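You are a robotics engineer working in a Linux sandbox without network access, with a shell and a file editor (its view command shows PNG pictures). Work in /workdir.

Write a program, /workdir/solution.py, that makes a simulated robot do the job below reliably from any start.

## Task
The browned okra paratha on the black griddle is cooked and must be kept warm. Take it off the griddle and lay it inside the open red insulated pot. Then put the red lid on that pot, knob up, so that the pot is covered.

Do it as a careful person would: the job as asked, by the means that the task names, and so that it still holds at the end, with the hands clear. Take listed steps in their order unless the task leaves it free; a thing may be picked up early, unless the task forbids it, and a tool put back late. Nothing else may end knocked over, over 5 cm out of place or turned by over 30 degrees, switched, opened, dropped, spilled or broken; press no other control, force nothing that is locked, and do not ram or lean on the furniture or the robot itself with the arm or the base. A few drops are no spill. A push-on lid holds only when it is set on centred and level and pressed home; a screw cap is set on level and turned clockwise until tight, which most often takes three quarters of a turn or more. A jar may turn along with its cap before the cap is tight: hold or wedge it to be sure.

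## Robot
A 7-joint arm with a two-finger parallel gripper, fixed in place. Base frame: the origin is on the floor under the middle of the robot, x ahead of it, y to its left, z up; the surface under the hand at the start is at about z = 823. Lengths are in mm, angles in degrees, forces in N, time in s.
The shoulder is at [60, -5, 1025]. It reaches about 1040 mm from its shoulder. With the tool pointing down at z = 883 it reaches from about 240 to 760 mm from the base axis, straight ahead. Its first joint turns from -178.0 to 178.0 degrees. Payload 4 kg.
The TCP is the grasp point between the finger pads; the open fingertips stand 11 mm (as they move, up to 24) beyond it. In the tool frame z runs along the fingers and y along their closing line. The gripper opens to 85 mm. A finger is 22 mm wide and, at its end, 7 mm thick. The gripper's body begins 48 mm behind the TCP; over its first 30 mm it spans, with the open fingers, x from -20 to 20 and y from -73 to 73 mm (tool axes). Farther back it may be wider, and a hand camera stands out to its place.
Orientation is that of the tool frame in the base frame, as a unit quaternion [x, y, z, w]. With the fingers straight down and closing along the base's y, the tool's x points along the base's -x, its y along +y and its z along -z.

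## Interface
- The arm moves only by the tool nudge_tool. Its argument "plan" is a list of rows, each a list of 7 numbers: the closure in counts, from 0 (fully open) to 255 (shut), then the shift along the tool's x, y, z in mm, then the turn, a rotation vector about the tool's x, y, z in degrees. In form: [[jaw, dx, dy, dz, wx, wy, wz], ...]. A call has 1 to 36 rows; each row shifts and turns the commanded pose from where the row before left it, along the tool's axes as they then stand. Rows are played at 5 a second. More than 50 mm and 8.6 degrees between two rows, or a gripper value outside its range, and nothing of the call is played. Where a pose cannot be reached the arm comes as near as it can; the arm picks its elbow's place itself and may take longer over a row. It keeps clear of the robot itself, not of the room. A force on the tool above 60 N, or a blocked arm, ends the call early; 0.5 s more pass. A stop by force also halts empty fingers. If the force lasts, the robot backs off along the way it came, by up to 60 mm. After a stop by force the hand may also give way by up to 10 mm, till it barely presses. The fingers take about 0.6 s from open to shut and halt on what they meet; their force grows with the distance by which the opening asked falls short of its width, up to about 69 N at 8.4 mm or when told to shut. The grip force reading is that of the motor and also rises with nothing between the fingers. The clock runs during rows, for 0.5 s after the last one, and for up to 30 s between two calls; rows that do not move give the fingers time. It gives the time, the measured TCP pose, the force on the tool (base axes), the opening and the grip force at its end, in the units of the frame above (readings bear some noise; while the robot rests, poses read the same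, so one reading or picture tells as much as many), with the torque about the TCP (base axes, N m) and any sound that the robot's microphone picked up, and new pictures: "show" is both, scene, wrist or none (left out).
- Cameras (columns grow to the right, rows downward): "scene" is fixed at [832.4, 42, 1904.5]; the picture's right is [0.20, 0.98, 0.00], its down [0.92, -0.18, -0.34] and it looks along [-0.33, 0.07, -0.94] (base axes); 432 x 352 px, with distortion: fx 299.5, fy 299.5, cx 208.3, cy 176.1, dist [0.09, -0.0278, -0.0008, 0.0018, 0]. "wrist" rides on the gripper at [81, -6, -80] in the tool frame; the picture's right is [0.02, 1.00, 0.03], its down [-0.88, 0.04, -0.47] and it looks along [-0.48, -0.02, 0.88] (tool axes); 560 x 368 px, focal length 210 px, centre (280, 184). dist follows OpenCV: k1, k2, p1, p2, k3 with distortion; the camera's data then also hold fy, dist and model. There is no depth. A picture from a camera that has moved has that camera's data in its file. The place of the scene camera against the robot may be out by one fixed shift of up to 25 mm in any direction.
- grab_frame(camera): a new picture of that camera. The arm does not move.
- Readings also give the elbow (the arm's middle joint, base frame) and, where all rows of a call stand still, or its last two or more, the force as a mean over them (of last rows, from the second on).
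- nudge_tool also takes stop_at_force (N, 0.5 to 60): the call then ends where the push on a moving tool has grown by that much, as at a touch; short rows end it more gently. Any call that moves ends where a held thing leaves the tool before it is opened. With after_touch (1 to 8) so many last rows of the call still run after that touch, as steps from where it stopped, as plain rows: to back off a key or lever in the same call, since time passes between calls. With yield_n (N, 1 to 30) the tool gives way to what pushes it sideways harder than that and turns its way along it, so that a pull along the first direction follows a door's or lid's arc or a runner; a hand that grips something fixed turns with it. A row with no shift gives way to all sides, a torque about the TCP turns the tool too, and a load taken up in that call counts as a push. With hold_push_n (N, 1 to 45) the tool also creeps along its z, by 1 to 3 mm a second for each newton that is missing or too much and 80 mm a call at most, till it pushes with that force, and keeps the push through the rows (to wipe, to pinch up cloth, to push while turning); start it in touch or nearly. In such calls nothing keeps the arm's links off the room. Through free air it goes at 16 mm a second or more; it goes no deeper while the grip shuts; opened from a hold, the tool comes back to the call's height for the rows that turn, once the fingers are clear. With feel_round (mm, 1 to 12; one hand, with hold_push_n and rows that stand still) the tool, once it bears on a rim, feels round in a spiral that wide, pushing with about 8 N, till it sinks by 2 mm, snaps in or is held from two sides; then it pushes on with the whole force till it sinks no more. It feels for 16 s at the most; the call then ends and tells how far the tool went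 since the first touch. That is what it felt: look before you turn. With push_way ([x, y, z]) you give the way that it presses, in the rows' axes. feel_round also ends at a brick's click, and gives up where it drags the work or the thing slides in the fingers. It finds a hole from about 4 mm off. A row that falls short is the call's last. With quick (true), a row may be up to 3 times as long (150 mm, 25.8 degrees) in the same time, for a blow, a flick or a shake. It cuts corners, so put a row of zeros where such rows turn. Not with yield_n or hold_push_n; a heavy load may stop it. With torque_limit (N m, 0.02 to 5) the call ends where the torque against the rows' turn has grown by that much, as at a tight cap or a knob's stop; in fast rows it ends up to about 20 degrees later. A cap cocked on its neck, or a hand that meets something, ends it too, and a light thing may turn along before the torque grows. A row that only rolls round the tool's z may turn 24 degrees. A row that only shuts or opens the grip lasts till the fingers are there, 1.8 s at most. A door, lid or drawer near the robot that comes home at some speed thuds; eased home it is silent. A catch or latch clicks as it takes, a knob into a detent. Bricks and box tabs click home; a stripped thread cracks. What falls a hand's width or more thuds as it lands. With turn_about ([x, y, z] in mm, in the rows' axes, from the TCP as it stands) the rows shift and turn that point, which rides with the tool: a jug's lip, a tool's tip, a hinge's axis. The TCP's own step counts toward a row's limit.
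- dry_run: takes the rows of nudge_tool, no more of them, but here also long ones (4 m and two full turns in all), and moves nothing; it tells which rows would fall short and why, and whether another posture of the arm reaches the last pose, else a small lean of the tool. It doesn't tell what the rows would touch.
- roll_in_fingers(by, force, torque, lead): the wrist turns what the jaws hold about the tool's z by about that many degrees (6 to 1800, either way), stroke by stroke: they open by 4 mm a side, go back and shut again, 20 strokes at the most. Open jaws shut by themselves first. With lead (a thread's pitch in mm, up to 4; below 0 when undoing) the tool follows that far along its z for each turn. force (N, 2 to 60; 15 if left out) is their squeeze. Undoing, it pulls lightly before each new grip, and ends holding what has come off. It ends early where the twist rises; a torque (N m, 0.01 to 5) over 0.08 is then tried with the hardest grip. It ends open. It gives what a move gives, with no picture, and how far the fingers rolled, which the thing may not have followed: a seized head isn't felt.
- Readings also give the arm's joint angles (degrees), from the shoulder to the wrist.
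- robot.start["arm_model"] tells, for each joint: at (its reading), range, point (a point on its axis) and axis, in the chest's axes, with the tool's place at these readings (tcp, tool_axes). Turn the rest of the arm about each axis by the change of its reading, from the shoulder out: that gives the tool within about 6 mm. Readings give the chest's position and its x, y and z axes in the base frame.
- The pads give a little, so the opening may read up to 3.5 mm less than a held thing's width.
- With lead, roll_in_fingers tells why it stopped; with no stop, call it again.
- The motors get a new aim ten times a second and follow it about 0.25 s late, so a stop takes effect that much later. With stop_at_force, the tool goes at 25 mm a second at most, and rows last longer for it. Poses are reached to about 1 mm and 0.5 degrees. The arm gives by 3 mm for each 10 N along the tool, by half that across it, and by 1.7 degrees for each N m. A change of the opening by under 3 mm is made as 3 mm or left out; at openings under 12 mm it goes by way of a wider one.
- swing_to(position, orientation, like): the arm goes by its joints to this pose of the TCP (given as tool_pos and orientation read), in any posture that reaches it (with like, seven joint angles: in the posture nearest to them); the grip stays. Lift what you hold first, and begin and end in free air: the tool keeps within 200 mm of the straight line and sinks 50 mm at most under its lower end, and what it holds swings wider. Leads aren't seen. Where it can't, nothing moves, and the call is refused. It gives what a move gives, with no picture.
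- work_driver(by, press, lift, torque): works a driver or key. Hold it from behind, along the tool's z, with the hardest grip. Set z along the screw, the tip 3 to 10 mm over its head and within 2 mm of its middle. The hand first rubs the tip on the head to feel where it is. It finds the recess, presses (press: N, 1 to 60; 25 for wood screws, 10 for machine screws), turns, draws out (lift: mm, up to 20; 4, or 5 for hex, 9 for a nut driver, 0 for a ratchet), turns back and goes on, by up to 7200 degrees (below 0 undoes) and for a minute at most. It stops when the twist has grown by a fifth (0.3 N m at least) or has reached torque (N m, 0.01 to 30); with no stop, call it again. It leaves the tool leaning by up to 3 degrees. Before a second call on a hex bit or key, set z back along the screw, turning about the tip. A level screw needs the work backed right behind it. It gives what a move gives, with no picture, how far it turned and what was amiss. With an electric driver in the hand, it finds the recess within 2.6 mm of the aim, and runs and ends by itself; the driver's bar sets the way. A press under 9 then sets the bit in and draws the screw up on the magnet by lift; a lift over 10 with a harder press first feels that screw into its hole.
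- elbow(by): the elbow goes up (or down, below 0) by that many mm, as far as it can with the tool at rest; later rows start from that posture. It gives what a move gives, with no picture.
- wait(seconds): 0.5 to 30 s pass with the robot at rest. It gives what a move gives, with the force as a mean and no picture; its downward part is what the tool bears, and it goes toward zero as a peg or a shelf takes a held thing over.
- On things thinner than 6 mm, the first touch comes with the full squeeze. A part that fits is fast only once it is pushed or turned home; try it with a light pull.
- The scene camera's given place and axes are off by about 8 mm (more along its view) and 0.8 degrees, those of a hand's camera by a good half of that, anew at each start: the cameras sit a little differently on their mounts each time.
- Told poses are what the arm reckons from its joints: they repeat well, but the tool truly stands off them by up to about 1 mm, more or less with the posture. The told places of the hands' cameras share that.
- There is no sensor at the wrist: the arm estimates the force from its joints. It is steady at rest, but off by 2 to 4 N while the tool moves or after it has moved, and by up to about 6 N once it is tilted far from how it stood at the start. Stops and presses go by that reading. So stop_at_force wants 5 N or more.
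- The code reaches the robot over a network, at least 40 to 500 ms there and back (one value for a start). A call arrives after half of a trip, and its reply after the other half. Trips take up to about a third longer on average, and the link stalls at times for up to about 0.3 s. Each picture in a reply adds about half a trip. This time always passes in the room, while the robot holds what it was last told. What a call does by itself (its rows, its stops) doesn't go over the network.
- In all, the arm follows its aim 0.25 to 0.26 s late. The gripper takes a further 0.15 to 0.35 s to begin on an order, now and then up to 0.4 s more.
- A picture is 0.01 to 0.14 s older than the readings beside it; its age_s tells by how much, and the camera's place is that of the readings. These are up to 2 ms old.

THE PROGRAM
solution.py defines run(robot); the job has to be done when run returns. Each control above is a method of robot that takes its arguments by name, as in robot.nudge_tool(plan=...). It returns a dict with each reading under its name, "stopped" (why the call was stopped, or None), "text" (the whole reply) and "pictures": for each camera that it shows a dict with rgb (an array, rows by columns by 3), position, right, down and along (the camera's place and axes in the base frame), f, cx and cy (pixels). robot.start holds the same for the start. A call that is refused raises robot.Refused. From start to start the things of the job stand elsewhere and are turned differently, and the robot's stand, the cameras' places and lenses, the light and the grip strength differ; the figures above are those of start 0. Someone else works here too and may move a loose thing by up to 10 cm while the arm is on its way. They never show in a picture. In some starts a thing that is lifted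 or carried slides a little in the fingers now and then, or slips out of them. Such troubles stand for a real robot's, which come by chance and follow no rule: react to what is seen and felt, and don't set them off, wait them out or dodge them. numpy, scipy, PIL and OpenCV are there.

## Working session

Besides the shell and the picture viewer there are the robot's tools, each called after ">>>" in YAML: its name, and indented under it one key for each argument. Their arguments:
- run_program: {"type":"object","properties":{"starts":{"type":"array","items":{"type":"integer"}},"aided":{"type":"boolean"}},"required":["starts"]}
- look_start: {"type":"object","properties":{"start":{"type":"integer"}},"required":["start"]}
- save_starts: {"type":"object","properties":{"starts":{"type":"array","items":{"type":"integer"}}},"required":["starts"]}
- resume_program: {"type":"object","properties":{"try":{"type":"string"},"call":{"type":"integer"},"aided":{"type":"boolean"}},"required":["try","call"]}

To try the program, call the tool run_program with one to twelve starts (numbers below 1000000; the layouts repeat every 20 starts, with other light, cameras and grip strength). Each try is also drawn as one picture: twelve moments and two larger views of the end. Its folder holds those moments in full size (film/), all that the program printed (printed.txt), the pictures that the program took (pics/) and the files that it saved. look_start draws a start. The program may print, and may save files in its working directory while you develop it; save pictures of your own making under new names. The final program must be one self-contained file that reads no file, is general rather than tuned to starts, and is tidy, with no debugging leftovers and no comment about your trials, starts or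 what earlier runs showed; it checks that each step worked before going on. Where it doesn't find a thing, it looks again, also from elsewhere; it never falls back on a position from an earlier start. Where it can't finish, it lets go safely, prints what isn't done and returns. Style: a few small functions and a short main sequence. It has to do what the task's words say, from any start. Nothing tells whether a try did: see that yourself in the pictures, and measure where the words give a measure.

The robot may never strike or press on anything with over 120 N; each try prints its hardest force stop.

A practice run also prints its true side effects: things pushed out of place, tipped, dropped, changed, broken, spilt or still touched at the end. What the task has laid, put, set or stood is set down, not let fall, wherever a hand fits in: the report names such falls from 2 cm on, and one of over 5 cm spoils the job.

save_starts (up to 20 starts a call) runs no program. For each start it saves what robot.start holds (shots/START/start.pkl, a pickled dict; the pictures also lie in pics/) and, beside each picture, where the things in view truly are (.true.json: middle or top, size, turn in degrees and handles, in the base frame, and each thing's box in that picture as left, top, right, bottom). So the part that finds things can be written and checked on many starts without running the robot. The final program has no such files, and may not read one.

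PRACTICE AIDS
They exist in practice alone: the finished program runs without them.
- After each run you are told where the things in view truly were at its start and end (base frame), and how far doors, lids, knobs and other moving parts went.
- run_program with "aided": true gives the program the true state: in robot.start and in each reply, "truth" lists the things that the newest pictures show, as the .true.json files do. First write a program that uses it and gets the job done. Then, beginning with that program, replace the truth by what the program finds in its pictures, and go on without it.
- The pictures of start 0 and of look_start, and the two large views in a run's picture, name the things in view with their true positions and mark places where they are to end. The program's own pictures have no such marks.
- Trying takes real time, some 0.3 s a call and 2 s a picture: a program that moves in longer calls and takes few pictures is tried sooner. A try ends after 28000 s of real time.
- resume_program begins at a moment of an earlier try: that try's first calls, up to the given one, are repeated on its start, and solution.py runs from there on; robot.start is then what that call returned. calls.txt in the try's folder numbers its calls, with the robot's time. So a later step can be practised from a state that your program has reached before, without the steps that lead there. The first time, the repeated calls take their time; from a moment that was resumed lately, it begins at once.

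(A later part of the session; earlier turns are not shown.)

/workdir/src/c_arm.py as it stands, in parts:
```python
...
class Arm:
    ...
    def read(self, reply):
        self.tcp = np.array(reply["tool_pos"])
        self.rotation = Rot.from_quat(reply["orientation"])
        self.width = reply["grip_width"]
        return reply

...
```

```bash
cd /workdir && ls && wc -l src/* dev/* && cat src/a_vision.py src/b_search.py
```

```text
dev
pics
runs
shots
solution.py
src
start0
  175 src/a_vision.py
  102 src/b_search.py
  137 src/c_arm.py
  296 src/d_task.py
    2 dev/build.sh
   15 dev/e1.py
   31 dev/e10.py
   35 dev/e11.py
   19 dev/e2.py
   13 dev/e3.py
   15 dev/e4.py
   29 dev/e5.py
   23 dev/e6.py
   21 dev/e7.py
   24 dev/e8.py
   29 dev/e9.py
   21 dev/h.py
   52 dev/lib.py
   11 dev/mont.py
   20 dev/summ.py
   12 dev/t1.py
   17 dev/t10.py
   10 dev/t11.py
   14 dev/t2.py
   19 dev/t3.py
   33 dev/t4.py
   16 dev/t5.py
   26 dev/t6.py
   12 dev/t7.py
   22 dev/t8.py
   16 dev/t9.py
   44 dev/wrap.py
    2 dev/x_a.py
   21 dev/x_fault.py
    2 dev/x_lid.py
 1336 total
"""Lay the paratha from the griddle in the red pot, then cover the pot with its lid."""
from dataclasses import dataclass, field, replace

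import cv2
import numpy as np
from scipy.optimize import least_squares
from scipy.spatial.transform import Rotation as Rot

UP = np.array([0.0, 0.0, 1.0])
SHOULDER = np.array([60.0, 0.0, 1025.0])
ROUGH_COUNTER = 823.0                   # only a plane to search in; heights are measured
POT_RADIUS, POT_HEIGHT, POT_DEPTH = 115.2, 71.0, 63.0
LID_RADIUS, LID_EDGE = 119.5, 9.0       # the lid's outline, and its height over the lid's foot
KNOB_HEIGHT = 28.0                      # top of the knob over the lid's outline
GRIDDLE_HEIGHT = 130.0                  # roughly, over the counter
WRIST_TO_TCP, FINGERTIP = 310.0, 24.0    # the fingertips stand so far beyond the TCP when shut
TRAVEL_HEIGHT = 1040.0
FOLD = 3.3                              # opening that holds a fold of paratha softly
ATTEMPTS = 5


class Failed(Exception):
    """A step could not be done."""


# ---------------------------------------------------------------- pictures

def fingertip(width):
    """How far the fingertips stand beyond the TCP at an opening."""
    return np.sqrt(57 ** 2 - (width / 2 - 4.9) ** 2) - 31.8


def chroma(rgb):
    """Red over green and green over blue, as logarithms."""
    return -np.diff(np.log(np.float32(rgb) + 10), axis=-1)


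class Camera:
    """What is learnt about a camera: how it shows colours and how it sits on its mount."""

    def __init__(self, picture):
        self.cast = np.median(chroma(picture["rgb"]), axis=(0, 1))
        self.mount = np.zeros(6)
        self.paratha_colour = None


class View:
    """One picture with its geometry and colour measures."""

    def __init__(self, picture, camera):
        self.camera = camera
        rgb = np.float32(picture["rgb"])
        self.light = 255 * (rgb / 255) ** 2.2
        self.position = np.array(picture["position"])
        self.axes = np.column_stack([picture[k] for k in ("right", "down", "along")])
        self.focal = np.array([picture["f"], picture.get("fy", picture["f"])])
        self.middle = np.array([picture["cx"], picture["cy"]])
        self.dist = picture.get("dist", np.zeros(5))
        self.chroma = chroma(cv2.GaussianBlur(rgb, (0, 0), 0.7)) - camera.cast
        reddish, yellowish = self.chroma[..., 0], self.chroma[..., 1]
        self.red = reddish - 0.5 * np.maximum(yellowish, 0)
        self.warm = np.minimum(yellowish, 3 * reddish + 0.1)
        self.bright = rgb.max(axis=2)
        self.clear = np.ones(self.red.shape, np.float32)

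    def pose(self):
        shift, turn = np.split(self.camera.mount, 2)
        return (self.position + self.axes @ shift,
                self.axes @ Rot.from_rotvec(turn, degrees=True).as_matrix())

    def project(self, points):
        origin, axes = self.pose()
        local = (points - origin) @ axes
        xy = local[..., :2] / np.maximum(local[..., 2:], 1e-3)
        r2 = np.minimum((xy ** 2).sum(axis=-1, keepdims=True), 1.5)
        return xy * (1 + self.dist[0] * r2 + self.dist[1] * r2 ** 2) * self.focal + self.middle

    def on_plane(self, pixels, point, normal=UP):
        """Where the rays of wrist camera pixels meet a plane."""
        origin, axes = self.pose()
        rays = (pixels - self.middle) / self.focal @ axes[:, :2].T + axes[:, 2]
        return origin + rays * ((point - origin) @ normal / (rays @ normal + 1e-9))[..., None]

    def hide_hand(self, tcp, rotation, width):
        """Mark the pixels that the gripper covers."""
        pixels = np.dstack(np.indices(self.red.shape)[::-1])
        axes = rotation.as_matrix()
        for side in (-13, 0, 13):
            local = (self.on_plane(pixels, tcp + side * axes[:, 0], axes[:, 0]) - tcp) @ axes
            out, back = np.abs(local[..., 1]) - width / 2, fingertip(width) + 8 - local[..., 2]
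            finger = (back > 0) & (out > -7) & (out < 14 + 0.7 * back)
            self.clear[(finger | (back > 62) & (out < 60)) & (back < 110)] = 0


def sample(image, pixels):
    """Image values at pixel places; zero outside the picture."""
    return cv2.remap(image, np.float32(np.clip(pixels, -9, 9999)), None, cv2.INTER_LINEAR)


# ---------------------------------------------------------------- round red things

@dataclass
class Circle:
    """The pot's rim or the lid's edge; seen is the share of it that the pictures bear out."""
    centre: np.ndarray
    radius: float
    tilt: np.ndarray = field(default_factory=lambda: np.zeros(2))
    seen: float = 0.0

    @property
    def rotation(self):
        return Rot.from_rotvec([*self.tilt, 0], degrees=True)

    @property
    def normal(self):
        return self.rotation.apply(UP)

    def points(self, grow=0.0):
        angle = np.linspace(0, 2 * np.pi, 120, endpoint=False)
        spokes = np.column_stack([np.cos(angle), np.sin(angle), 0 * angle])
        return self.centre + self.rotation.apply(spokes) * (self.radius + grow)


def red_edge(view, circle, reach):
    """Pixels where red ends going outward, within reach (pixels) of the circle's image."""
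    start = view.project(circle.points())
    along = np.roll(start, 1, axis=0) - np.roll(start, -1, axis=0)
    out = along[:, ::-1] * [1, -1] / (np.linalg.norm(along, axis=1, keepdims=True) + 1e-9)
    out *= np.sign(((view.project(circle.points(1)) - start) * out).sum(axis=1, keepdims=True))

    def profile(image, at, steps):
        return sample(image, at[:, None] + out[:, None] * steps[:, None])

    steps = np.arange(-reach, reach + 0.1, 0.5)
    drop = profile(view.red, start, steps - 2) - profile(view.red, start, steps + 2)
    edge = start + out * steps[drop.argmax(axis=1), None]
    window = np.linspace(-3, 3, 25)
    for _ in range(3):
        colours = profile(view.light, edge, window)
        change = colours[:, -1] - colours[:, 0]
        share = np.einsum("ijk,ik->ij", colours - colours[:, :1], change)
        share /= (change ** 2).sum(axis=1, keepdims=True) + 1
        edge = edge + out * np.clip(3 - 6 * share.mean(axis=1, keepdims=True), -1, 1)
    return edge[(drop.max(axis=1) > 0.1) & (profile(view.clear, edge, window).min(axis=1) > 0.99)]


def misfit(view, edge, circle):
    """How far edge pixels lie from a circle, in about pixels."""
    points = view.on_plane(edge, circle.centre, circle.normal)
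    depth = (points - view.position) @ view.axes[:, 2]
    return (np.linalg.norm(points - circle.centre, axis=1) - circle.radius) * view.focal[0] / depth


def fit_circle(views, guess, height=30.0, size=0.0, tilt=0.0, mount=0.0):
    """Fit a circle to a red outline. The keywords say how freely each quantity may change."""
    camera = views[0].camera
    prior = np.r_[guess.centre, guess.radius, guess.tilt, camera.mount]
    spread = np.r_[50, 50, height, size, tilt, tilt, [4 * mount] * 3, [0.5 * mount] * 3]
    free = np.diag(spread)[spread > 0]

    def model(x):
        values = prior + x @ free
        camera.mount = values[6:]
        return Circle(values[:3], values[3], values[4:6])

    def residuals(x):
        circle = model(x)
        return np.concatenate([misfit(v, e, circle) for v, e in zip(views, edges)] + [0.5 * x])

    x = np.zeros(len(free))
    for reach, scale in ((24, 3.0), (10, 1.0), (4, 0.4), (3, 0.4)):
        edges = [red_edge(view, model(x), reach) for view in views]
        x = least_squares(residuals, x, loss="cauchy", f_scale=scale).x
    close = np.abs(residuals(x)[:-len(x)]) < 1.0
    return replace(model(x), seen=close.sum() / (120 * len(views)))


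# ---------------------------------------------------------------- search from afar

CELL = 4.0


def plan_grid(centre, half):
    """Points of a level square round centre."""
    steps = np.arange(-half, half + 1, CELL)
    x, y = np.meshgrid(steps, steps)
    return centre + np.dstack([x, y, 0 * x])


def ring_mean(plan, inner, outer):
    """For each cell of a plan, the mean over a ring round it."""
    radius = np.linalg.norm(plan_grid(0, outer // CELL * CELL), axis=2)
    ring = np.float32((radius >= inner) & (radius <= outer))
    return cv2.filter2D(np.float32(plan), -1, ring / ring.sum(), borderType=cv2.BORDER_CONSTANT)


def lid_score(view, pixels):
    """A red disc."""
    red = sample(view.red, pixels) > 0.25
    return ring_mean(red, 0, LID_RADIUS - 8) - 0.5 * ring_mean(red, LID_RADIUS + 8, LID_RADIUS + 24)


def pot_score(view, pixels):
    """A thin red ring that is not red inside."""
    red = np.clip(sample(view.red, pixels), 0, 0.6)
    line = cv2.morphologyEx(red, cv2.MORPH_TOPHAT, np.ones((9, 9))) > 0.09
    return ring_mean(line, POT_RADIUS - 9, POT_RADIUS) - ring_mean(red > 0.25, 0, POT_RADIUS - 40)


def griddle_score(view, pixels):
    """A golden disc with black all round it."""
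    bright = sample(view.bright, pixels) / np.median(view.bright)
    golden = (sample(view.warm, pixels) > 0.1) & (bright > 0.6)
    clear = sample(view.clear, pixels) > 0
    black = (bright < 0.6) & (sample(view.red, pixels) > -0.25) & clear
    return (ring_mean(golden, 0, 76) * ring_mean(black, 102, 120)
            / np.maximum(ring_mean(clear, 102, 120), 0.7))


def paratha_coloured(view):
    off = cv2.GaussianBlur(view.chroma, (0, 0), 1.5) - view.camera.paratha_colour
    return np.float32((np.abs(off[..., 0]) < 0.13) & (off[..., 1] > -0.11) & (off[..., 1] < 0.2))


def paratha_pixels(view):
    """Pixels that have the paratha's colour and its mottling; raw dough is smooth."""
    coloured = paratha_coloured(view) > 0
    smooth = np.uint8(cv2.GaussianBlur(view.bright, (0, 0), 1.0))
    specks = np.abs(np.log((smooth + 10.0) / (cv2.medianBlur(smooth, 11) + 10.0))) > 0.01
    mottled = np.uint8(coloured & (cv2.blur(np.float32(specks), (13, 13)) > 0.5))
    disc = cv2.getStructuringElement(cv2.MORPH_ELLIPSE, (21, 21))
    return np.float32(cv2.morphologyEx(mottled, cv2.MORPH_CLOSE, disc) & coloured)


def paratha_score(view, pixels):
    """A broad patch of paratha, wherever it lies."""
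    return ring_mean(sample(paratha_pixels(view), pixels), 0, 56)


def spot(view, score, height):
    """The best score in a view for a thing at about that height, and its place."""
    points = plan_grid(np.array([500, -150, height]), 860)
    x, y = (points - SHOULDER)[..., 0], (points - SHOULDER)[..., 1]
    in_reach = (np.hypot(x, y) < 1000) & (np.abs(np.degrees(np.arctan2(y, x)) + 15) < 110)
    scores = score(view, view.project(points)) * in_reach
    best = np.unravel_index(scores.argmax(), scores.shape)
    return scores[best], points[best]


def surface_heights(first, second, pixels, levels):
    """For pixels of the first view, the level at which the second view shows the same."""
    def detail(view):
        shade = np.log(view.bright + 10)
        return cv2.GaussianBlur(shade, (0, 0), 1) - cv2.GaussianBlur(shade, (0, 0), 4)

    def local(image):
        return cv2.GaussianBlur(image, (0, 0), 2.5)

    here, there = sample(np.tanh(20 * detail(first)), pixels), np.tanh(20 * detail(second))
    matches = []
    for level in levels:
        other = sample(there, second.project(first.on_plane(pixels, level * UP)))
        matches.append(local(here * other) / np.sqrt(local(here ** 2) * local(other ** 2) + 1e-6))
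    return levels[np.argmax(matches, axis=0)]


def paratha_points(views, guess, counter):
    """Points all over the paratha that lies near guess, from two views side by side."""
    pixels = views[0].project(plan_grid(guess, 180))
    plan = cv2.medianBlur(np.uint8(sample(paratha_pixels(views[0]), pixels) > 0.5), 5)
    plan = cv2.morphologyEx(plan, cv2.MORPH_OPEN, cv2.getStructuringElement(cv2.MORPH_ELLIPSE, (9, 9)))
    labels = cv2.connectedComponents(plan)[1]
    patch = plan.astype(bool) & (labels == labels.flat[(ring_mean(plan, 0, 56) * plan).argmax()])
    if patch.sum() * CELL ** 2 < 4000:
        raise Failed("the paratha is not where it seemed to be")
    heights = surface_heights(*views, pixels, counter + np.arange(-10, 190, 2.0))
    return views[0].on_plane(pixels[patch], heights[patch][:, None] * UP)
```

```bash
cd /workdir && cat src/c_arm.py src/d_task.py
```

```text
# ---------------------------------------------------------------- the arm

def azimuth(point):
    return np.degrees(np.arctan2(point[1] - SHOULDER[1], point[0] - SHOULDER[0]))


def yaw(degrees):
    return Rot.from_euler("z", degrees, degrees=True)


def outward(point):
    """The level direction from the shoulder toward a point."""
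    return yaw(azimuth(point)).apply([1, 0, 0])


def aim(point, gap, lean=0.0, roll=0.0):
    """A tool pose that points at a place from gap mm away, leaning outward as reach allows."""
    leans = np.arange(-40.0, 71.0)
    back = (gap + WRIST_TO_TCP) * np.array([np.sin(np.radians(leans)), np.cos(np.radians(leans))])
    stretch = np.hypot(np.hypot(*(point - SHOULDER)[:2]) - back[0], point[2] - SHOULDER[2] + back[1])
    strain = np.abs(stretch - np.clip(stretch, 270, 700))
    lean = leans[(100 * strain + np.abs(leans - lean)).argmin()]
    rotation = Rot.from_euler("ZYX", [azimuth(point), -lean, 180], degrees=True) * yaw(roll)
    return point - rotation.apply([0, 0, gap]), rotation


class Arm:
    """The robot, moved by poses in the base frame."""

    def __init__(self, robot):
        self.robot = robot
        self.camera = Camera(robot.start["pictures"]["wrist"])
        self.opening = 85.0
        self.read(robot.start)

    def read(self, reply):
        self.tcp = np.array(reply["tool_pos"])
        self.rotation = Rot.from_quat(reply["orientation"])
        self.width = reply["grip_width"]
        return reply

    def look(self):
        view = View(self.robot.grab_frame(camera="wrist")["pictures"]["wrist"], self.camera)
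        view.hide_hand(self.tcp, self.rotation, self.width)
        return view

    def play(self, rows, **options):
        """Play rows of shift and turn at the present opening; returns why they stopped, if so."""
        plan = [[255 - 3 * self.opening, *map(float, row)] for row in rows]
        for first in range(0, len(plan), 36):
            reply = self.read(self.robot.nudge_tool(plan=plan[first:first + 36], **options))
            if reply["stopped"]:
                return reply["stopped"]
        return None

    def rows_to(self, tcp, rotation, step):
        """Rows that lead to a pose on an arc round the shoulder, about step mm each."""
        sweep = azimuth(tcp) - azimuth(self.tcp)
        start, end = self.tcp - SHOULDER, yaw(-sweep).apply(tcp - SHOULDER)
        turn = (self.rotation.inv() * yaw(-sweep) * rotation).as_rotvec()
        for count in range(1, 400):
            shares = np.linspace(0, 1, count + 1)[:, None]
            sweeps = yaw(shares * sweep)
            places = sweeps.apply(start + shares * (end - start))
            poses = sweeps * self.rotation * Rot.from_rotvec(shares * turn)
            shifts = poses[:-1].inv().apply(np.diff(places, axis=0))
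            turns = (poses[:-1].inv() * poses[1:]).as_rotvec(degrees=True)
            if max(np.linalg.norm(np.vstack([shifts, 5.5 * turns]), axis=1)) <= step:
                break
        return np.hstack([shifts, turns])

    def move(self, tcp, rotation, step=45.0, within=5.0, **options):
        """Go to a pose, correcting until it is reached."""
        for _ in range(3):
            stopped = self.play(self.rows_to(tcp, rotation, step), **options)
            if stopped:
                raise Failed(stopped)
            if np.linalg.norm(self.tcp - tcp) < within:
                return
        if np.linalg.norm(self.tcp - tcp) > 10:
            raise Failed("the arm did not reach a pose")

    def touch_down(self, distance):
        """Sink gently; tells whether something was touched."""
        return bool(self.play(self.rows_to(self.tcp - distance * UP, self.rotation, 1.5), stop_at_force=6))

    def grip(self, *openings):
        self.opening = float(openings[-1])
        self.read(self.robot.nudge_tool(plan=[[255 - 3 * w, 0, 0, 0, 0, 0, 0] for w in openings]))

    def travel(self, tcp, rotation, **options):
        """Go to a pose by way of a height that clears what stands on the counter."""
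        if np.hypot(*(tcp - self.tcp)[:2]) > 130:
            if self.tcp[2] < TRAVEL_HEIGHT - 5:
                self.move(np.r_[self.tcp[:2], TRAVEL_HEIGHT], self.rotation)
            if tcp[2] < TRAVEL_HEIGHT:
                self.move(np.r_[tcp[:2], TRAVEL_HEIGHT], rotation)
        self.move(tcp, rotation, **options)

    def look_at(self, point, gap, lean=0.0, roll=0.0):
        self.travel(*aim(point, gap, lean, roll))
        return self.look()

    def take_posture(self):
        """Elbow up and hand camera on the far side, the posture that all the work is done in."""
        for heading in (np.clip(azimuth(self.tcp), -60, 30), -20, 10, -50):
            tcp, rotation = aim(SHOULDER + yaw(heading).apply([400, 0, 150]), 0, 20)
            try:
                self.read(self.robot.swing_to(position=tcp.tolist(), orientation=rotation.as_quat().tolist(),
                                              like=[float(heading), 0, 0, 90, 0, 70, 0]))
            except self.robot.Refused:
                continue
            if np.linalg.norm(self.tcp - tcp) < 10:
                return
        raise Failed("the arm could not take its working posture")

    def release(self):
        """Open the fingers and rise clear."""
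        self.grip(max(self.opening, 50))
        above = np.r_[self.tcp[:2], max(self.tcp[2], TRAVEL_HEIGHT + 40)]
        self.play(self.rows_to(self.tcp - self.rotation.apply(30 * UP), self.rotation, 15))
        self.play(self.rows_to(*aim(above, 0), 25))
        self.opening = 85.0


def search(arm, name, score, heights, hints):
    """Look for a thing at the likely places first, then all over the counter."""
    sweep = [SHOULDER + yaw(heading).apply([distance, 0, 0])
             for distance in (380, 720) for heading in (-20, 20, 60, -60, -100)]
    for place in [*hints, *sweep]:
        view = arm.look_at(np.r_[place[:2], max(heights)], 260, 10)
        value, found = max((spot(view, score, height) for height in heights), key=lambda find: find[0])
        if value > 0.55:
            return found
    raise Failed(f"the {name} was not found")


# ---------------------------------------------------------------- the pot

def measure_pot(arm, hints):
    """Measure the rim from several sides, which also tells how the camera sits on the hand."""
    for _ in range(ATTEMPTS):
        guess = search(arm, "pot", pot_score, [ROUGH_COUNTER + POT_HEIGHT], hints)
        sides = ((180, 20, 0), (200, 0, -80), (110, 0, -80), (110, 0, 80), (200, 0, 80), (150, 0, 0))
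        views = [arm.look_at(guess, *side) for side in sides]
        pot = fit_circle(views, Circle(guess, POT_RADIUS), size=4, mount=1)
        if all(np.linalg.norm(fit_circle([view], pot).centre - pot.centre) < 5 for view in views) and pot.seen > 0.5:
            return pot
        arm.camera.mount, hints = np.zeros(6), [pot.centre]
    raise Failed("the pot could not be measured")


def pot_from_above(arm, pot):
    """Look into the pot; returns where it is now, and the view."""
    for _ in range(ATTEMPTS):
        view = arm.look_at(pot.centre, 150)
        now = fit_circle([view], pot, height=0)
        if now.seen > 0.4 and np.linalg.norm(now.centre - pot.centre) < 20:
            return now, view
        pot = replace(pot, centre=search(arm, "pot", pot_score, [pot.centre[2]], [pot.centre]))
    raise Failed("the pot could not be measured")


# ---------------------------------------------------------------- the paratha

def find_paratha(arm, counter, hints):
    """Points on the paratha. It is known by the griddle at first, and by its looks after that."""
    on_griddle = arm.camera.paratha_colour is None
    guess = search(arm, "paratha", griddle_score if on_griddle else paratha_score,
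                   [counter + GRIDDLE_HEIGHT * (1 if on_griddle else 0.5)], hints)
    aside = 35 * np.cross(UP, outward(guess))
    views = [arm.look_at(guess + side, 190, 28) for side in (aside, -aside)]
    if on_griddle:
        value, guess = spot(views[0], griddle_score, guess[2])
        if value < 0.6:
            raise Failed("the paratha is not where it seemed to be")
        colours = sample(views[0].chroma, views[0].project(plan_grid(guess, 48)))
        arm.camera.paratha_colour = np.median(colours, axis=(0, 1))
    return paratha_points(views, guess, counter)


def pinch_place(points):
    """A level spot with room for both fingers, toward the paratha's near edge."""
    middle = points.mean(axis=0)
    wanted = middle - 55 * outward(middle)
    local = yaw(-azimuth(middle)).apply(points)
    support = np.array([(np.abs(local - p) < [20, 36, 7]).all(axis=1).sum() for p in local])
    good = points[support >= 0.85 * np.percentile(support, 90)]
    return good[np.linalg.norm((good - wanted)[:, :2], axis=1).argmin()]


def paratha_in_hand(arm, view):
    """Whether paratha shows round the fingertips."""
    tips = view.project(arm.tcp + arm.rotation.apply([0, 0, FINGERTIP]))
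    across, down = np.meshgrid(np.arange(-45, 46), np.arange(-40, 11))
    return sample(paratha_pixels(view), tips + np.dstack([across, down])).mean() > 0.08


def paratha_stayed(view, points):
    """Whether the paratha still shows at the points where it was measured."""
    pixels = view.project(points[None])
    clear = sample(view.clear, pixels)
    return (sample(paratha_coloured(view), pixels) * clear).sum() >= 0.7 * clear.sum()


def pick_paratha(arm, pot, points, fold):
    """Pinch up a fold and lift until the paratha hangs free; returns how far off its middle."""
    place = pinch_place(points)
    lean = 0 if np.hypot(*(place - pot.centre)[:2]) < pot.radius + 80 else 28
    arm.opening = 55.0
    arm.travel(*aim(place + 110 * UP, FINGERTIP, lean))
    arm.move(*aim(place + 14 * UP, FINGERTIP, lean), stop_at_force=10)
    if not paratha_stayed(arm.look(), points):
        raise Failed("it was moved")
    if not arm.touch_down(60):
        raise Failed("nothing was felt under it")
    arm.grip(30, 12, fold, fold)
    for height, lean, step in ((60, lean, 12), (215, 35, 20)):
        arm.move(*aim(place + height * UP + 20 * outward(place), FINGERTIP, lean), step=step)
    return (place - points.mean(axis=0)) @ outward(place)


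def lay_paratha(arm, pot, offset):
    """Lower the hanging edge into the far side of the pot and draw the rest down after it."""
    def hover(out, height, lean, step):
        place = pot.centre + out * outward(pot.centre) + (height - POT_DEPTH) * UP
        arm.move(*aim(place, FINGERTIP, lean), step=step)

    hover(160, 300, 25, 30)
    hover(110, 280, 15, 25)
    view = arm.look()
    if not paratha_in_hand(arm, view):
        raise Failed("it is not in the fingers")
    value, found = spot(view, pot_score, pot.centre[2])
    if value > 0.4 and np.linalg.norm(found - pot.centre) > 15:
        pot = replace(pot, centre=found)
    for waypoint in ((150, 215, 25, 25), (60, 185, 25, 15), (25, 130, 22, 12), (-20, 60, 10, 12)):
        hover(*waypoint)
    hover(np.clip(offset, -52, 0), 15, 0, 10)
    arm.grip(40)
    hover(-30, 150, 0, 30)
    arm.opening = 85.0


def paratha_in_pot(view, pot):
    """Whether the paratha lies on the pot's floor, with none of it on the rim."""
    if view.camera.paratha_colour is None:
        return False
    paratha = paratha_pixels(view)
    floor = sample(paratha, view.project(plan_grid(pot.centre - POT_DEPTH * UP, 56)))
    rim = sample(paratha, view.project(pot.points(-2)[None]))
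    return floor.mean() > 0.3 and rim.sum() < 2


def move_paratha(arm, pot, hints):
    """Bring the paratha into the pot; returns the pot as last seen."""
    held = False
    for attempt in range(ATTEMPTS):
        try:
            if not held:
                points = find_paratha(arm, pot.centre[2] - POT_HEIGHT, hints)
                hints, offset = [points.mean(axis=0)], -52
                offset = pick_paratha(arm, pot, points, FOLD - 0.7 * attempt)
            lay_paratha(arm, pot, offset)
            hints, held = [pot.centre], False
        except Failed as trouble:
            print(f"Paratha: {trouble}")
            hints = [arm.tcp, *hints]
            held = arm.opening <= FOLD and not held and paratha_in_hand(arm, arm.look())
            if held:
                continue
            arm.release()
        pot, view = pot_from_above(arm, pot)
        if paratha_in_pot(view, pot):
            return pot
    raise Failed("the paratha could not be laid in the pot")


# ---------------------------------------------------------------- the lid

def fit_lid(views, guess, **freedom):
    """The lid's outline. Its rounded edge makes it look a little farther off than it is."""
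    lid = fit_circle(views, guess, **freedom)
    toward = (views[-1].position - lid.centre) * [1, 1, 0]
    return replace(lid, centre=lid.centre + toward / 70)


def find_lid(arm, pot, hints):
    """The lid, lying on the counter or on the pot, or leaning against the pot."""
    heights = pot.centre[2] + LID_EDGE - np.linspace(0, POT_HEIGHT, 4)
    guess = search(arm, "lid", lid_score, heights, hints)
    views = [arm.look_at(guess, gap) for gap in (260, 160)]
    hinge = np.cross(UP, guess - pot.centre)[:2] / (np.hypot(*(guess - pot.centre)[:2]) + 1)
    guesses = [Circle(spot(views[0], lid_score, guess[2])[1], LID_RADIUS, tilt * hinge) for tilt in (0, 15, 30)]
    lid = max((fit_lid(views, each, size=2, tilt=15) for each in guesses), key=lambda fit: fit.seen)
    if lid.seen < 0.4:
        raise Failed("it could not be measured")
    return lid if np.linalg.norm(lid.tilt) > 3 else fit_lid(views, replace(lid, tilt=np.zeros(2)), size=2)


def grasp_lid(arm, lid):
    """Come down on the knob in stages, following the lid if it is moved, and grip it."""
    gaps = (100, KNOB_HEIGHT + 35, KNOB_HEIGHT)
    stage = 0
    for _ in range(12):
        arm.opening = 50.0 if stage else 85.0
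        rotation = lid.rotation * aim(lid.centre, KNOB_HEIGHT)[1]
        care = dict(within=1.0, stop_at_force=10) if stage == 2 else {}
        arm.travel(lid.centre + gaps[stage] * lid.normal, rotation, **care)
        view = arm.look()
        guesses = (lid, replace(lid, centre=spot(view, lid_score, lid.centre[2])[1]))
        now = max((fit_lid([view], guess) for guess in guesses), key=lambda fit: fit.seen)
        if now.seen < 0.25:
            raise Failed("the lid is no longer there")
        moved = np.linalg.norm(now.centre - lid.centre) > 4
        if moved and stage == 2:
            arm.move(lid.centre + gaps[1] * lid.normal, rotation)
        lid, stage = now, 0 if moved else stage + 1
        if stage == len(gaps):
            arm.grip(18)
            if not 22 < arm.width < 34:
                raise Failed("the fingers missed the knob")
            return lid
    raise Failed("the lid does not lie still")


def held_lid(arm, guess):
    """Where the lid in the fingers is now; it may have slid."""
    lid = fit_lid([arm.look()], guess, tilt=10)
    if lid.seen < 0.2 or arm.width < 22 or np.linalg.norm(lid.centre - arm.tcp) > KNOB_HEIGHT + 25:
        raise Failed("the lid slipped from the fingers")
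    return lid


def carry_lid(arm, lid, target, **options):
    """Bring the held lid level, with its middle at target."""
    turn = yaw(azimuth(target) - azimuth(lid.centre)) * lid.rotation.inv()
    arm.move(target + turn.apply(arm.tcp - lid.centre), turn * arm.rotation, step=22, **options)
    return held_lid(arm, Circle(target, lid.radius))


def is_seated(lid, pot):
    return (-6 < lid.centre[2] - pot.centre[2] < 3.5 and np.linalg.norm(lid.tilt) < 2
            and np.linalg.norm(lid.centre - pot.centre) < 20)


def seat_lid(arm, lid, pot):
    """Carry the lid over the pot, set it on, and ease it to and fro until it sinks home."""
    rise = max(pot.centre[2] + 35 - lid.points()[:, 2].min(), 0) * UP
    arm.move(arm.tcp + rise, arm.rotation, step=15)
    lid = held_lid(arm, replace(lid, centre=lid.centre + rise))
    lid = carry_lid(arm, lid, pot.centre + 35 * UP)
    for height in (20, 17, 14):
        lid = carry_lid(arm, lid, pot.centre + height * UP)
        if np.hypot(*(lid.centre - pot.centre)[:2]) < 0.6:
            break
    hang = lid.centre - arm.tcp
    if not arm.touch_down(32):
        return held_lid(arm, Circle(arm.tcp + hang, lid.radius))
    for way in (0, 1, 1, -1, -1, -1, -1, 1, 1):
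        if way:
            arm.play([[0, 0, 0, *arm.rotation.inv().apply(way * UP)]] * 8, hold_push_n=5)
        lid = held_lid(arm, Circle(arm.tcp + hang, lid.radius))
        if is_seated(lid, pot):
            break
    return lid


def park_lid(arm, lid, place):
    """Put the held lid back on the counter."""
    lid = carry_lid(arm, lid, lid.centre + 35 * UP)
    lid = carry_lid(arm, lid, np.r_[place[:2], lid.centre[2]])
    arm.touch_down(lid.centre[2] - place[2] + 10)
    arm.release()


def cover_pot(arm, pot, hints):
    """Put the lid on. If it will not sink home, it is set aside while the pot is measured anew."""
    rest = None
    for attempt in range(ATTEMPTS):
        try:
            lid = grasp_lid(arm, find_lid(arm, pot, hints))
            rest = lid.centre if rest is None else rest
            lid = seat_lid(arm, lid, pot)
            if not is_seated(lid, pot) and (attempt < ATTEMPTS - 1 or lid.centre[2] < pot.centre[2]):
                park_lid(arm, lid, rest)
                pot, hints = pot_from_above(arm, pot)[0], [rest]
                continue
            arm.release()
            lid = fit_lid([arm.look_at(lid.centre, 120)], lid, tilt=10)
            if lid.seen > 0.4 and is_seated(lid, pot):
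                return
        except Failed as trouble:
            print(f"Lid: {trouble}")
            set_down(arm)
        hints = [arm.tcp, *hints]
    raise Failed("the lid could not be seated on the pot")


# ---------------------------------------------------------------- the job

def hints_from_scene(robot):
    """Likely places of the pot, the paratha and the lid, each as a list that may be empty."""
    picture = robot.start["pictures"]["scene"]
    view = View(picture, Camera(picture))
    finds = [spot(view, score, ROUGH_COUNTER + height) for score, height in
             ((pot_score, POT_HEIGHT), (griddle_score, GRIDDLE_HEIGHT), (lid_score, LID_EDGE))]
    return [[place] if value > 0.35 else [] for value, place in finds]


def set_down(arm):
    """Lower whatever is still held until it rests, and let go."""
    if arm.opening < 22 < arm.width or arm.opening <= FOLD:
        arm.touch_down(arm.tcp[2] - ROUGH_COUNTER)
    arm.release()


def run(robot):
    arm = Arm(robot)
    pot_hints, paratha_hints, lid_hints = hints_from_scene(robot)
    left = "the paratha is not in the pot and the pot is not covered"
    try:
        arm.take_posture()
        pot = measure_pot(arm, pot_hints)
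        pot = move_paratha(arm, pot, paratha_hints)
        left = "the pot is not covered"
        cover_pot(arm, pot, lid_hints)
        print("Done: the paratha is in the pot and the lid is on.")
    except (Failed, robot.Refused) as trouble:
        print(f"Not done: {left} ({trouble}).")
    set_down(arm)
```

```bash
cd /workdir && cat dev/build.sh dev/wrap.py dev/x_fault.py dev/x_a.py dev/summ.py dev/h.py dev/mont.py
```

```text
#!/bin/sh
cd /workdir; cat src/*.py "$@" > solution.py; python3 -c "import solution"


# ======== development wrapper
import pickle, functools, traceback
np.set_printoptions(precision=1, suppress=True, linewidth=200)
def log(*a):
    with open('log.txt', 'a') as f: print(*a, file=f)
class Rec:
    def __init__(s, robot):
        s.robot = robot; s.start = robot.start; s.Refused = robot.Refused; s.n = 0; s.T = {}
        s.note('start', {}, robot.start)
    def note(s, name, kw, r):
        tt = ''
        if 'tool_pos' in r: s.last = r
        for t in r.get('truth') or []:
            if isinstance(t, dict) and t['name'] in ('okra paratha', 'casserole lid', 'insulated bread casserole'):
                s.T[t['name']] = t
                if r.get('pictures'): tt += ' <%s %s t%s y%s>' % (t['name'][-3:], np.int32(t['centre']), t.get('tilt', t.get('top_z')), t.get('yaw', ''))
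        if r.get('pictures'):
            pickle.dump({**s.last, **r}, open('r%03d.pkl' % s.n, 'wb')); log(s.n, 'pic', tt)
        else:
            log(s.n, name[:5], len(kw.get('plan', [])), {k: v for k, v in kw.items() if k in ('stop_at_force', 'hold_push_n')} or '', 't', r['time_s'], 'p', r['tool_pos'], 'f', r['ft_force'], 'w', r['grip_width'], r['gripper_force'], 'j', np.round(r['joint angles']).astype(int), r['stopped'] or '', 'SOUND ' + r['text'][r['text'].lower().find('sound'):][:80] if 'sound' in r['text'].lower() else '')
        s.n += 1
        return r
    def __getattr__(s, name):
        return lambda **kw: s.note(name, kw, getattr(s.robot, name)(**kw))
def traced(f):
    @functools.wraps(f)
    def g(*a, **k):
        try: out = f(*a, **k)
        except Failed as e: log('  ##', f.__name__, 'FAILED', e); raise
        o = out[0] if isinstance(out, tuple) and isinstance(out[0], Circle) else out
        if isinstance(o, np.ndarray) and o.ndim == 2: o = '%d %s' % (len(o), o.mean(0))
        if f.__name__ == 'spot': o = '%.2f %s' % o
        if isinstance(o, Circle): o = '%s r%.1f tilt%s seen%.2f' % (o.centre, o.radius, o.tilt, o.seen)
        log('  ##', f.__name__, a[1].__name__ if f.__name__ == 'spot' else '', o)
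        return out
    return g
for _n in 'spot search measure_pot pot_from_above find_paratha pinch_place paratha_in_hand paratha_stayed park_lid pick_paratha lay_paratha paratha_in_pot fit_lid find_lid grasp_lid is_seated seat_lid cover_pot move_paratha'.split():
    if _n in globals(): globals()[_n] = traced(globals()[_n])
real_run = run
def run(robot):
    try: globals().get('trial', real_run)(Rec(robot))
    except Exception as e: log(traceback.format_exc()); print('CRASH', repr(e))
LAYOUTS=np.array([[911.0, 172.0], [916.0, 148.0], [883.0, -154.0], [917.0, -50.0], [888.0, -147.0], [443.0, -822.0], [887.0, -194.0], [891.0, -124.0], [899.0, -147.0], [920.0, -98.0], [916.0, -126.0], [871.0, -269.0], [659.0, -643.0], [894.0, -154.0], [870.0, -250.0], [881.0, -117.0], [501.0, -790.0], [917.0, -126.0], [914.0, -95.0], [879.0, -178.0]])

def layout(r):
    P=[t for t in r['truth'] if t['name']=='okra paratha'][0]['centre'][:2]
    return int(np.linalg.norm(LAYOUTS-P,axis=1).argmin())
class Faulty:
    """FAULTS[layout] = list of (kind, n-th moving call after the grip, share of its rows)"""
    def __init__(s,rec):
        s.rec=rec; s.start=rec.start; s.Refused=rec.Refused; s.faults=list(FAULTS.get(layout(rec.start),[])); s.k=0
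    def __getattr__(s,n): return getattr(s.rec,n)
    def nudge_tool(s,plan,**kw):
        jaw=plan[0][0]; kind='par' if jaw>235 else 'lid' if 195<jaw<210 else None
        s.k=s.k+1 if kind and any(plan[0][1:]) else 0
        if s.faults and s.faults[0][:2]==(kind,s.k):
            n=max(1,int(len(plan)*s.faults.pop(0)[2])); log('!! FAULT',kind)
            s.rec.nudge_tool(plan=plan[:n])
            s.rec.nudge_tool(plan=[[jaw-50,0,0,0,0,0,0]]*3)
            r=dict(s.rec.nudge_tool(plan=[[jaw,0,0,0,0,0,0]])); r['stopped']='test: the held thing left the tool'
            return r
        return s.rec.nudge_tool(plan=plan,**kw)
def trial(rec): real_run(Faulty(rec))
FAULTS={10:[('par',1,1.),('lid',1,1.)],11:[('par',2,.5),('lid',2,.55)],12:[('par',2,1.),('lid',2,.7)],13:[('par',3,.3),('lid',2,.85)],14:[('par',3,.7),('lid',2,1.)],
15:[('par',3,1.),('lid',2,.65)],16:[('par',4,1.),('lid',2,.75)],17:[('par',3,.5),('lid',2,.4)],18:[('par',6,1.),('lid',2,.3)],19:[('par',3,.4),('lid',2,.8)]}
import sys,glob,re,cv2,numpy as np,pickle
ims=[]
for d in sorted(glob.glob(f'runs/{sys.argv[1]}_*')):
    L=open(d+'/log.txt').read().split('\n'); o=[d[9:]]
    for i,l in enumerate(L):
        if 'FAILED' in l: o.append('\n     '+l[5:150]+'\n    ')
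        m=re.search(r' w (\S+) (\S+) j',l)
        if m and ' nudge 4 ' in l and float(m[1])<8 and 'stop_at' in L[i-1]: o.append('pinch %s/%s'%(m[1],m[2])+' fz'+re.search(r'f \[.*?, .*?, (.*?)\]',L[i-1])[1])
        if 'paratha_in_hand' in l: o.append('held:'+l.split()[-1]+str(re.search(r' w (\S+) (\S+) j',[x for x in L[:i] if ' w ' in x][-1]).groups()))
        if 'paratha_in_pot' in l:
            p=[x for x in L[:i] if ' pic ' in x][-1]; n=int(p.split()[0])
            a=re.search(r'<tha \[(.*?)\] t(\S+)',p); b=re.search(r'<ole \[(.*?)\]',p)
            if a and b:
                B=np.array(b[1].split(),int); o.append('inpot:%s %s top%+d'%(l.split()[-1],np.array(a[1].split(),int)-B+[0,0,27],float(a[2])-B[2]+27))
            im=pickle.load(open(d+'/r%03d.pkl'%n,'rb'))['pictures']['wrist']['rgb'][:300,120:440,::-1].copy(); cv2.putText(im,d[9:]+' '+l.split()[-1],(3,14),0,.5,(0,255,255)); ims.append(im)
        if 'grasp_lid' in l and 'FAILED' not in l: o.append('knob %s/%s'%re.search(r' w (\S+) (\S+) j',L[i-1]).groups()+' fz'+re.search(r'f \[.*?, .*?, (.*?)\]',L[i-1])[1])
    o.append('twists %d'%sum('hold_push' in l for l in L)); print(*o)
M=np.zeros(((len(ims)+4)//5*300,1600,3),np.uint8)
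for k,i in enumerate(ims): M[k//5*300:k//5*300+300,k%5*320:k%5*320+320]=i
if ims: cv2.imwrite('pics/a.png',M)
import pickle,glob,sys,numpy as np,cv2
np.set_printoptions(precision=1,suppress=True,linewidth=200)
exec(''.join(open(f).read() for f in sorted(glob.glob('/workdir/src/*.py'))))
def load(f): return pickle.load(open(f,'rb'))
def tr(r,name):
    for t in r.get('truth') or []:
        if isinstance(t,dict) and t['name']==name: return t
def wv(r,cam):
    v=View(r['pictures']['wrist'],cam); v.hide_hand(np.array(r['tool_pos']),Rot.from_quat(r['orientation']),r['grip_width']); v.r=r; return v
def draw(v,circles=(),pts=(),sc=1):
    im=(255*(v.light/255)**(1/2.2))[...,::-1].copy(); im[v.clear==0]=im[v.clear==0]*.7+[70,0,0]
    im=cv2.resize(np.uint8(np.clip(im,0,255)),None,fx=sc,fy=sc)
    for c in circles:
        for p in v.project(c.points()): cv2.circle(im,tuple(int(x) for x in np.clip((p+.5)*sc,-99,9999)),0,(0,255,0),-1)
    for p in pts: cv2.circle(im,tuple(int(x) for x in np.clip((p+.5)*sc,-99,9999)),1,(0,255,255),-1)
    return im
def mont(ims,cols,out='/workdir/pics/a.png'):
    H=max(i.shape[0] for i in ims);W=max(i.shape[1] for i in ims)
    M=np.zeros(((len(ims)+cols-1)//cols*H,cols*W,3),np.uint8)
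    for k,i in enumerate(ims): M[k//cols*H:k//cols*H+i.shape[0],k%cols*W:k%cols*W+i.shape[1]]=i if i.ndim==3 else i[...,None]
    cv2.imwrite(out,M)
import sys,cv2,numpy as np
out,cols,sc=sys.argv[1],int(sys.argv[2]),float(sys.argv[3])
ims=[]
for f in sys.argv[4:]:
    im=cv2.resize(cv2.imread(f),None,fx=sc,fy=sc,interpolation=cv2.INTER_CUBIC if sc>1 else cv2.INTER_AREA)
    cv2.putText(im,f.replace('runs/','').replace('pics/',''),(3,14),0,0.45,(0,255,255),1); ims.append(im)
H=max(i.shape[0] for i in ims);W=max(i.shape[1] for i in ims)
rows=(len(ims)+cols-1)//cols
M=np.zeros((rows*H,cols*W,3),np.uint8)
for k,i in enumerate(ims): M[k//cols*H:k//cols*H+i.shape[0],k%cols*W:k%cols*W+i.shape[1]]=i
cv2.imwrite(out,M)
```

```bash
cd /workdir && python3 - <<'E'
import re
p='src/d_task.py'; s=open(p).read()
s=s.replace(">= 0.7 * clear.sum()",">= 0.85 * clear.sum()")
open(p,'w').write(s)
E
dev/build.sh dev/wrap.py dev/x_fault.py dev/x_a.py; ls runs | tail -3
```

```text
017_start107
017_start108
017_start109
```

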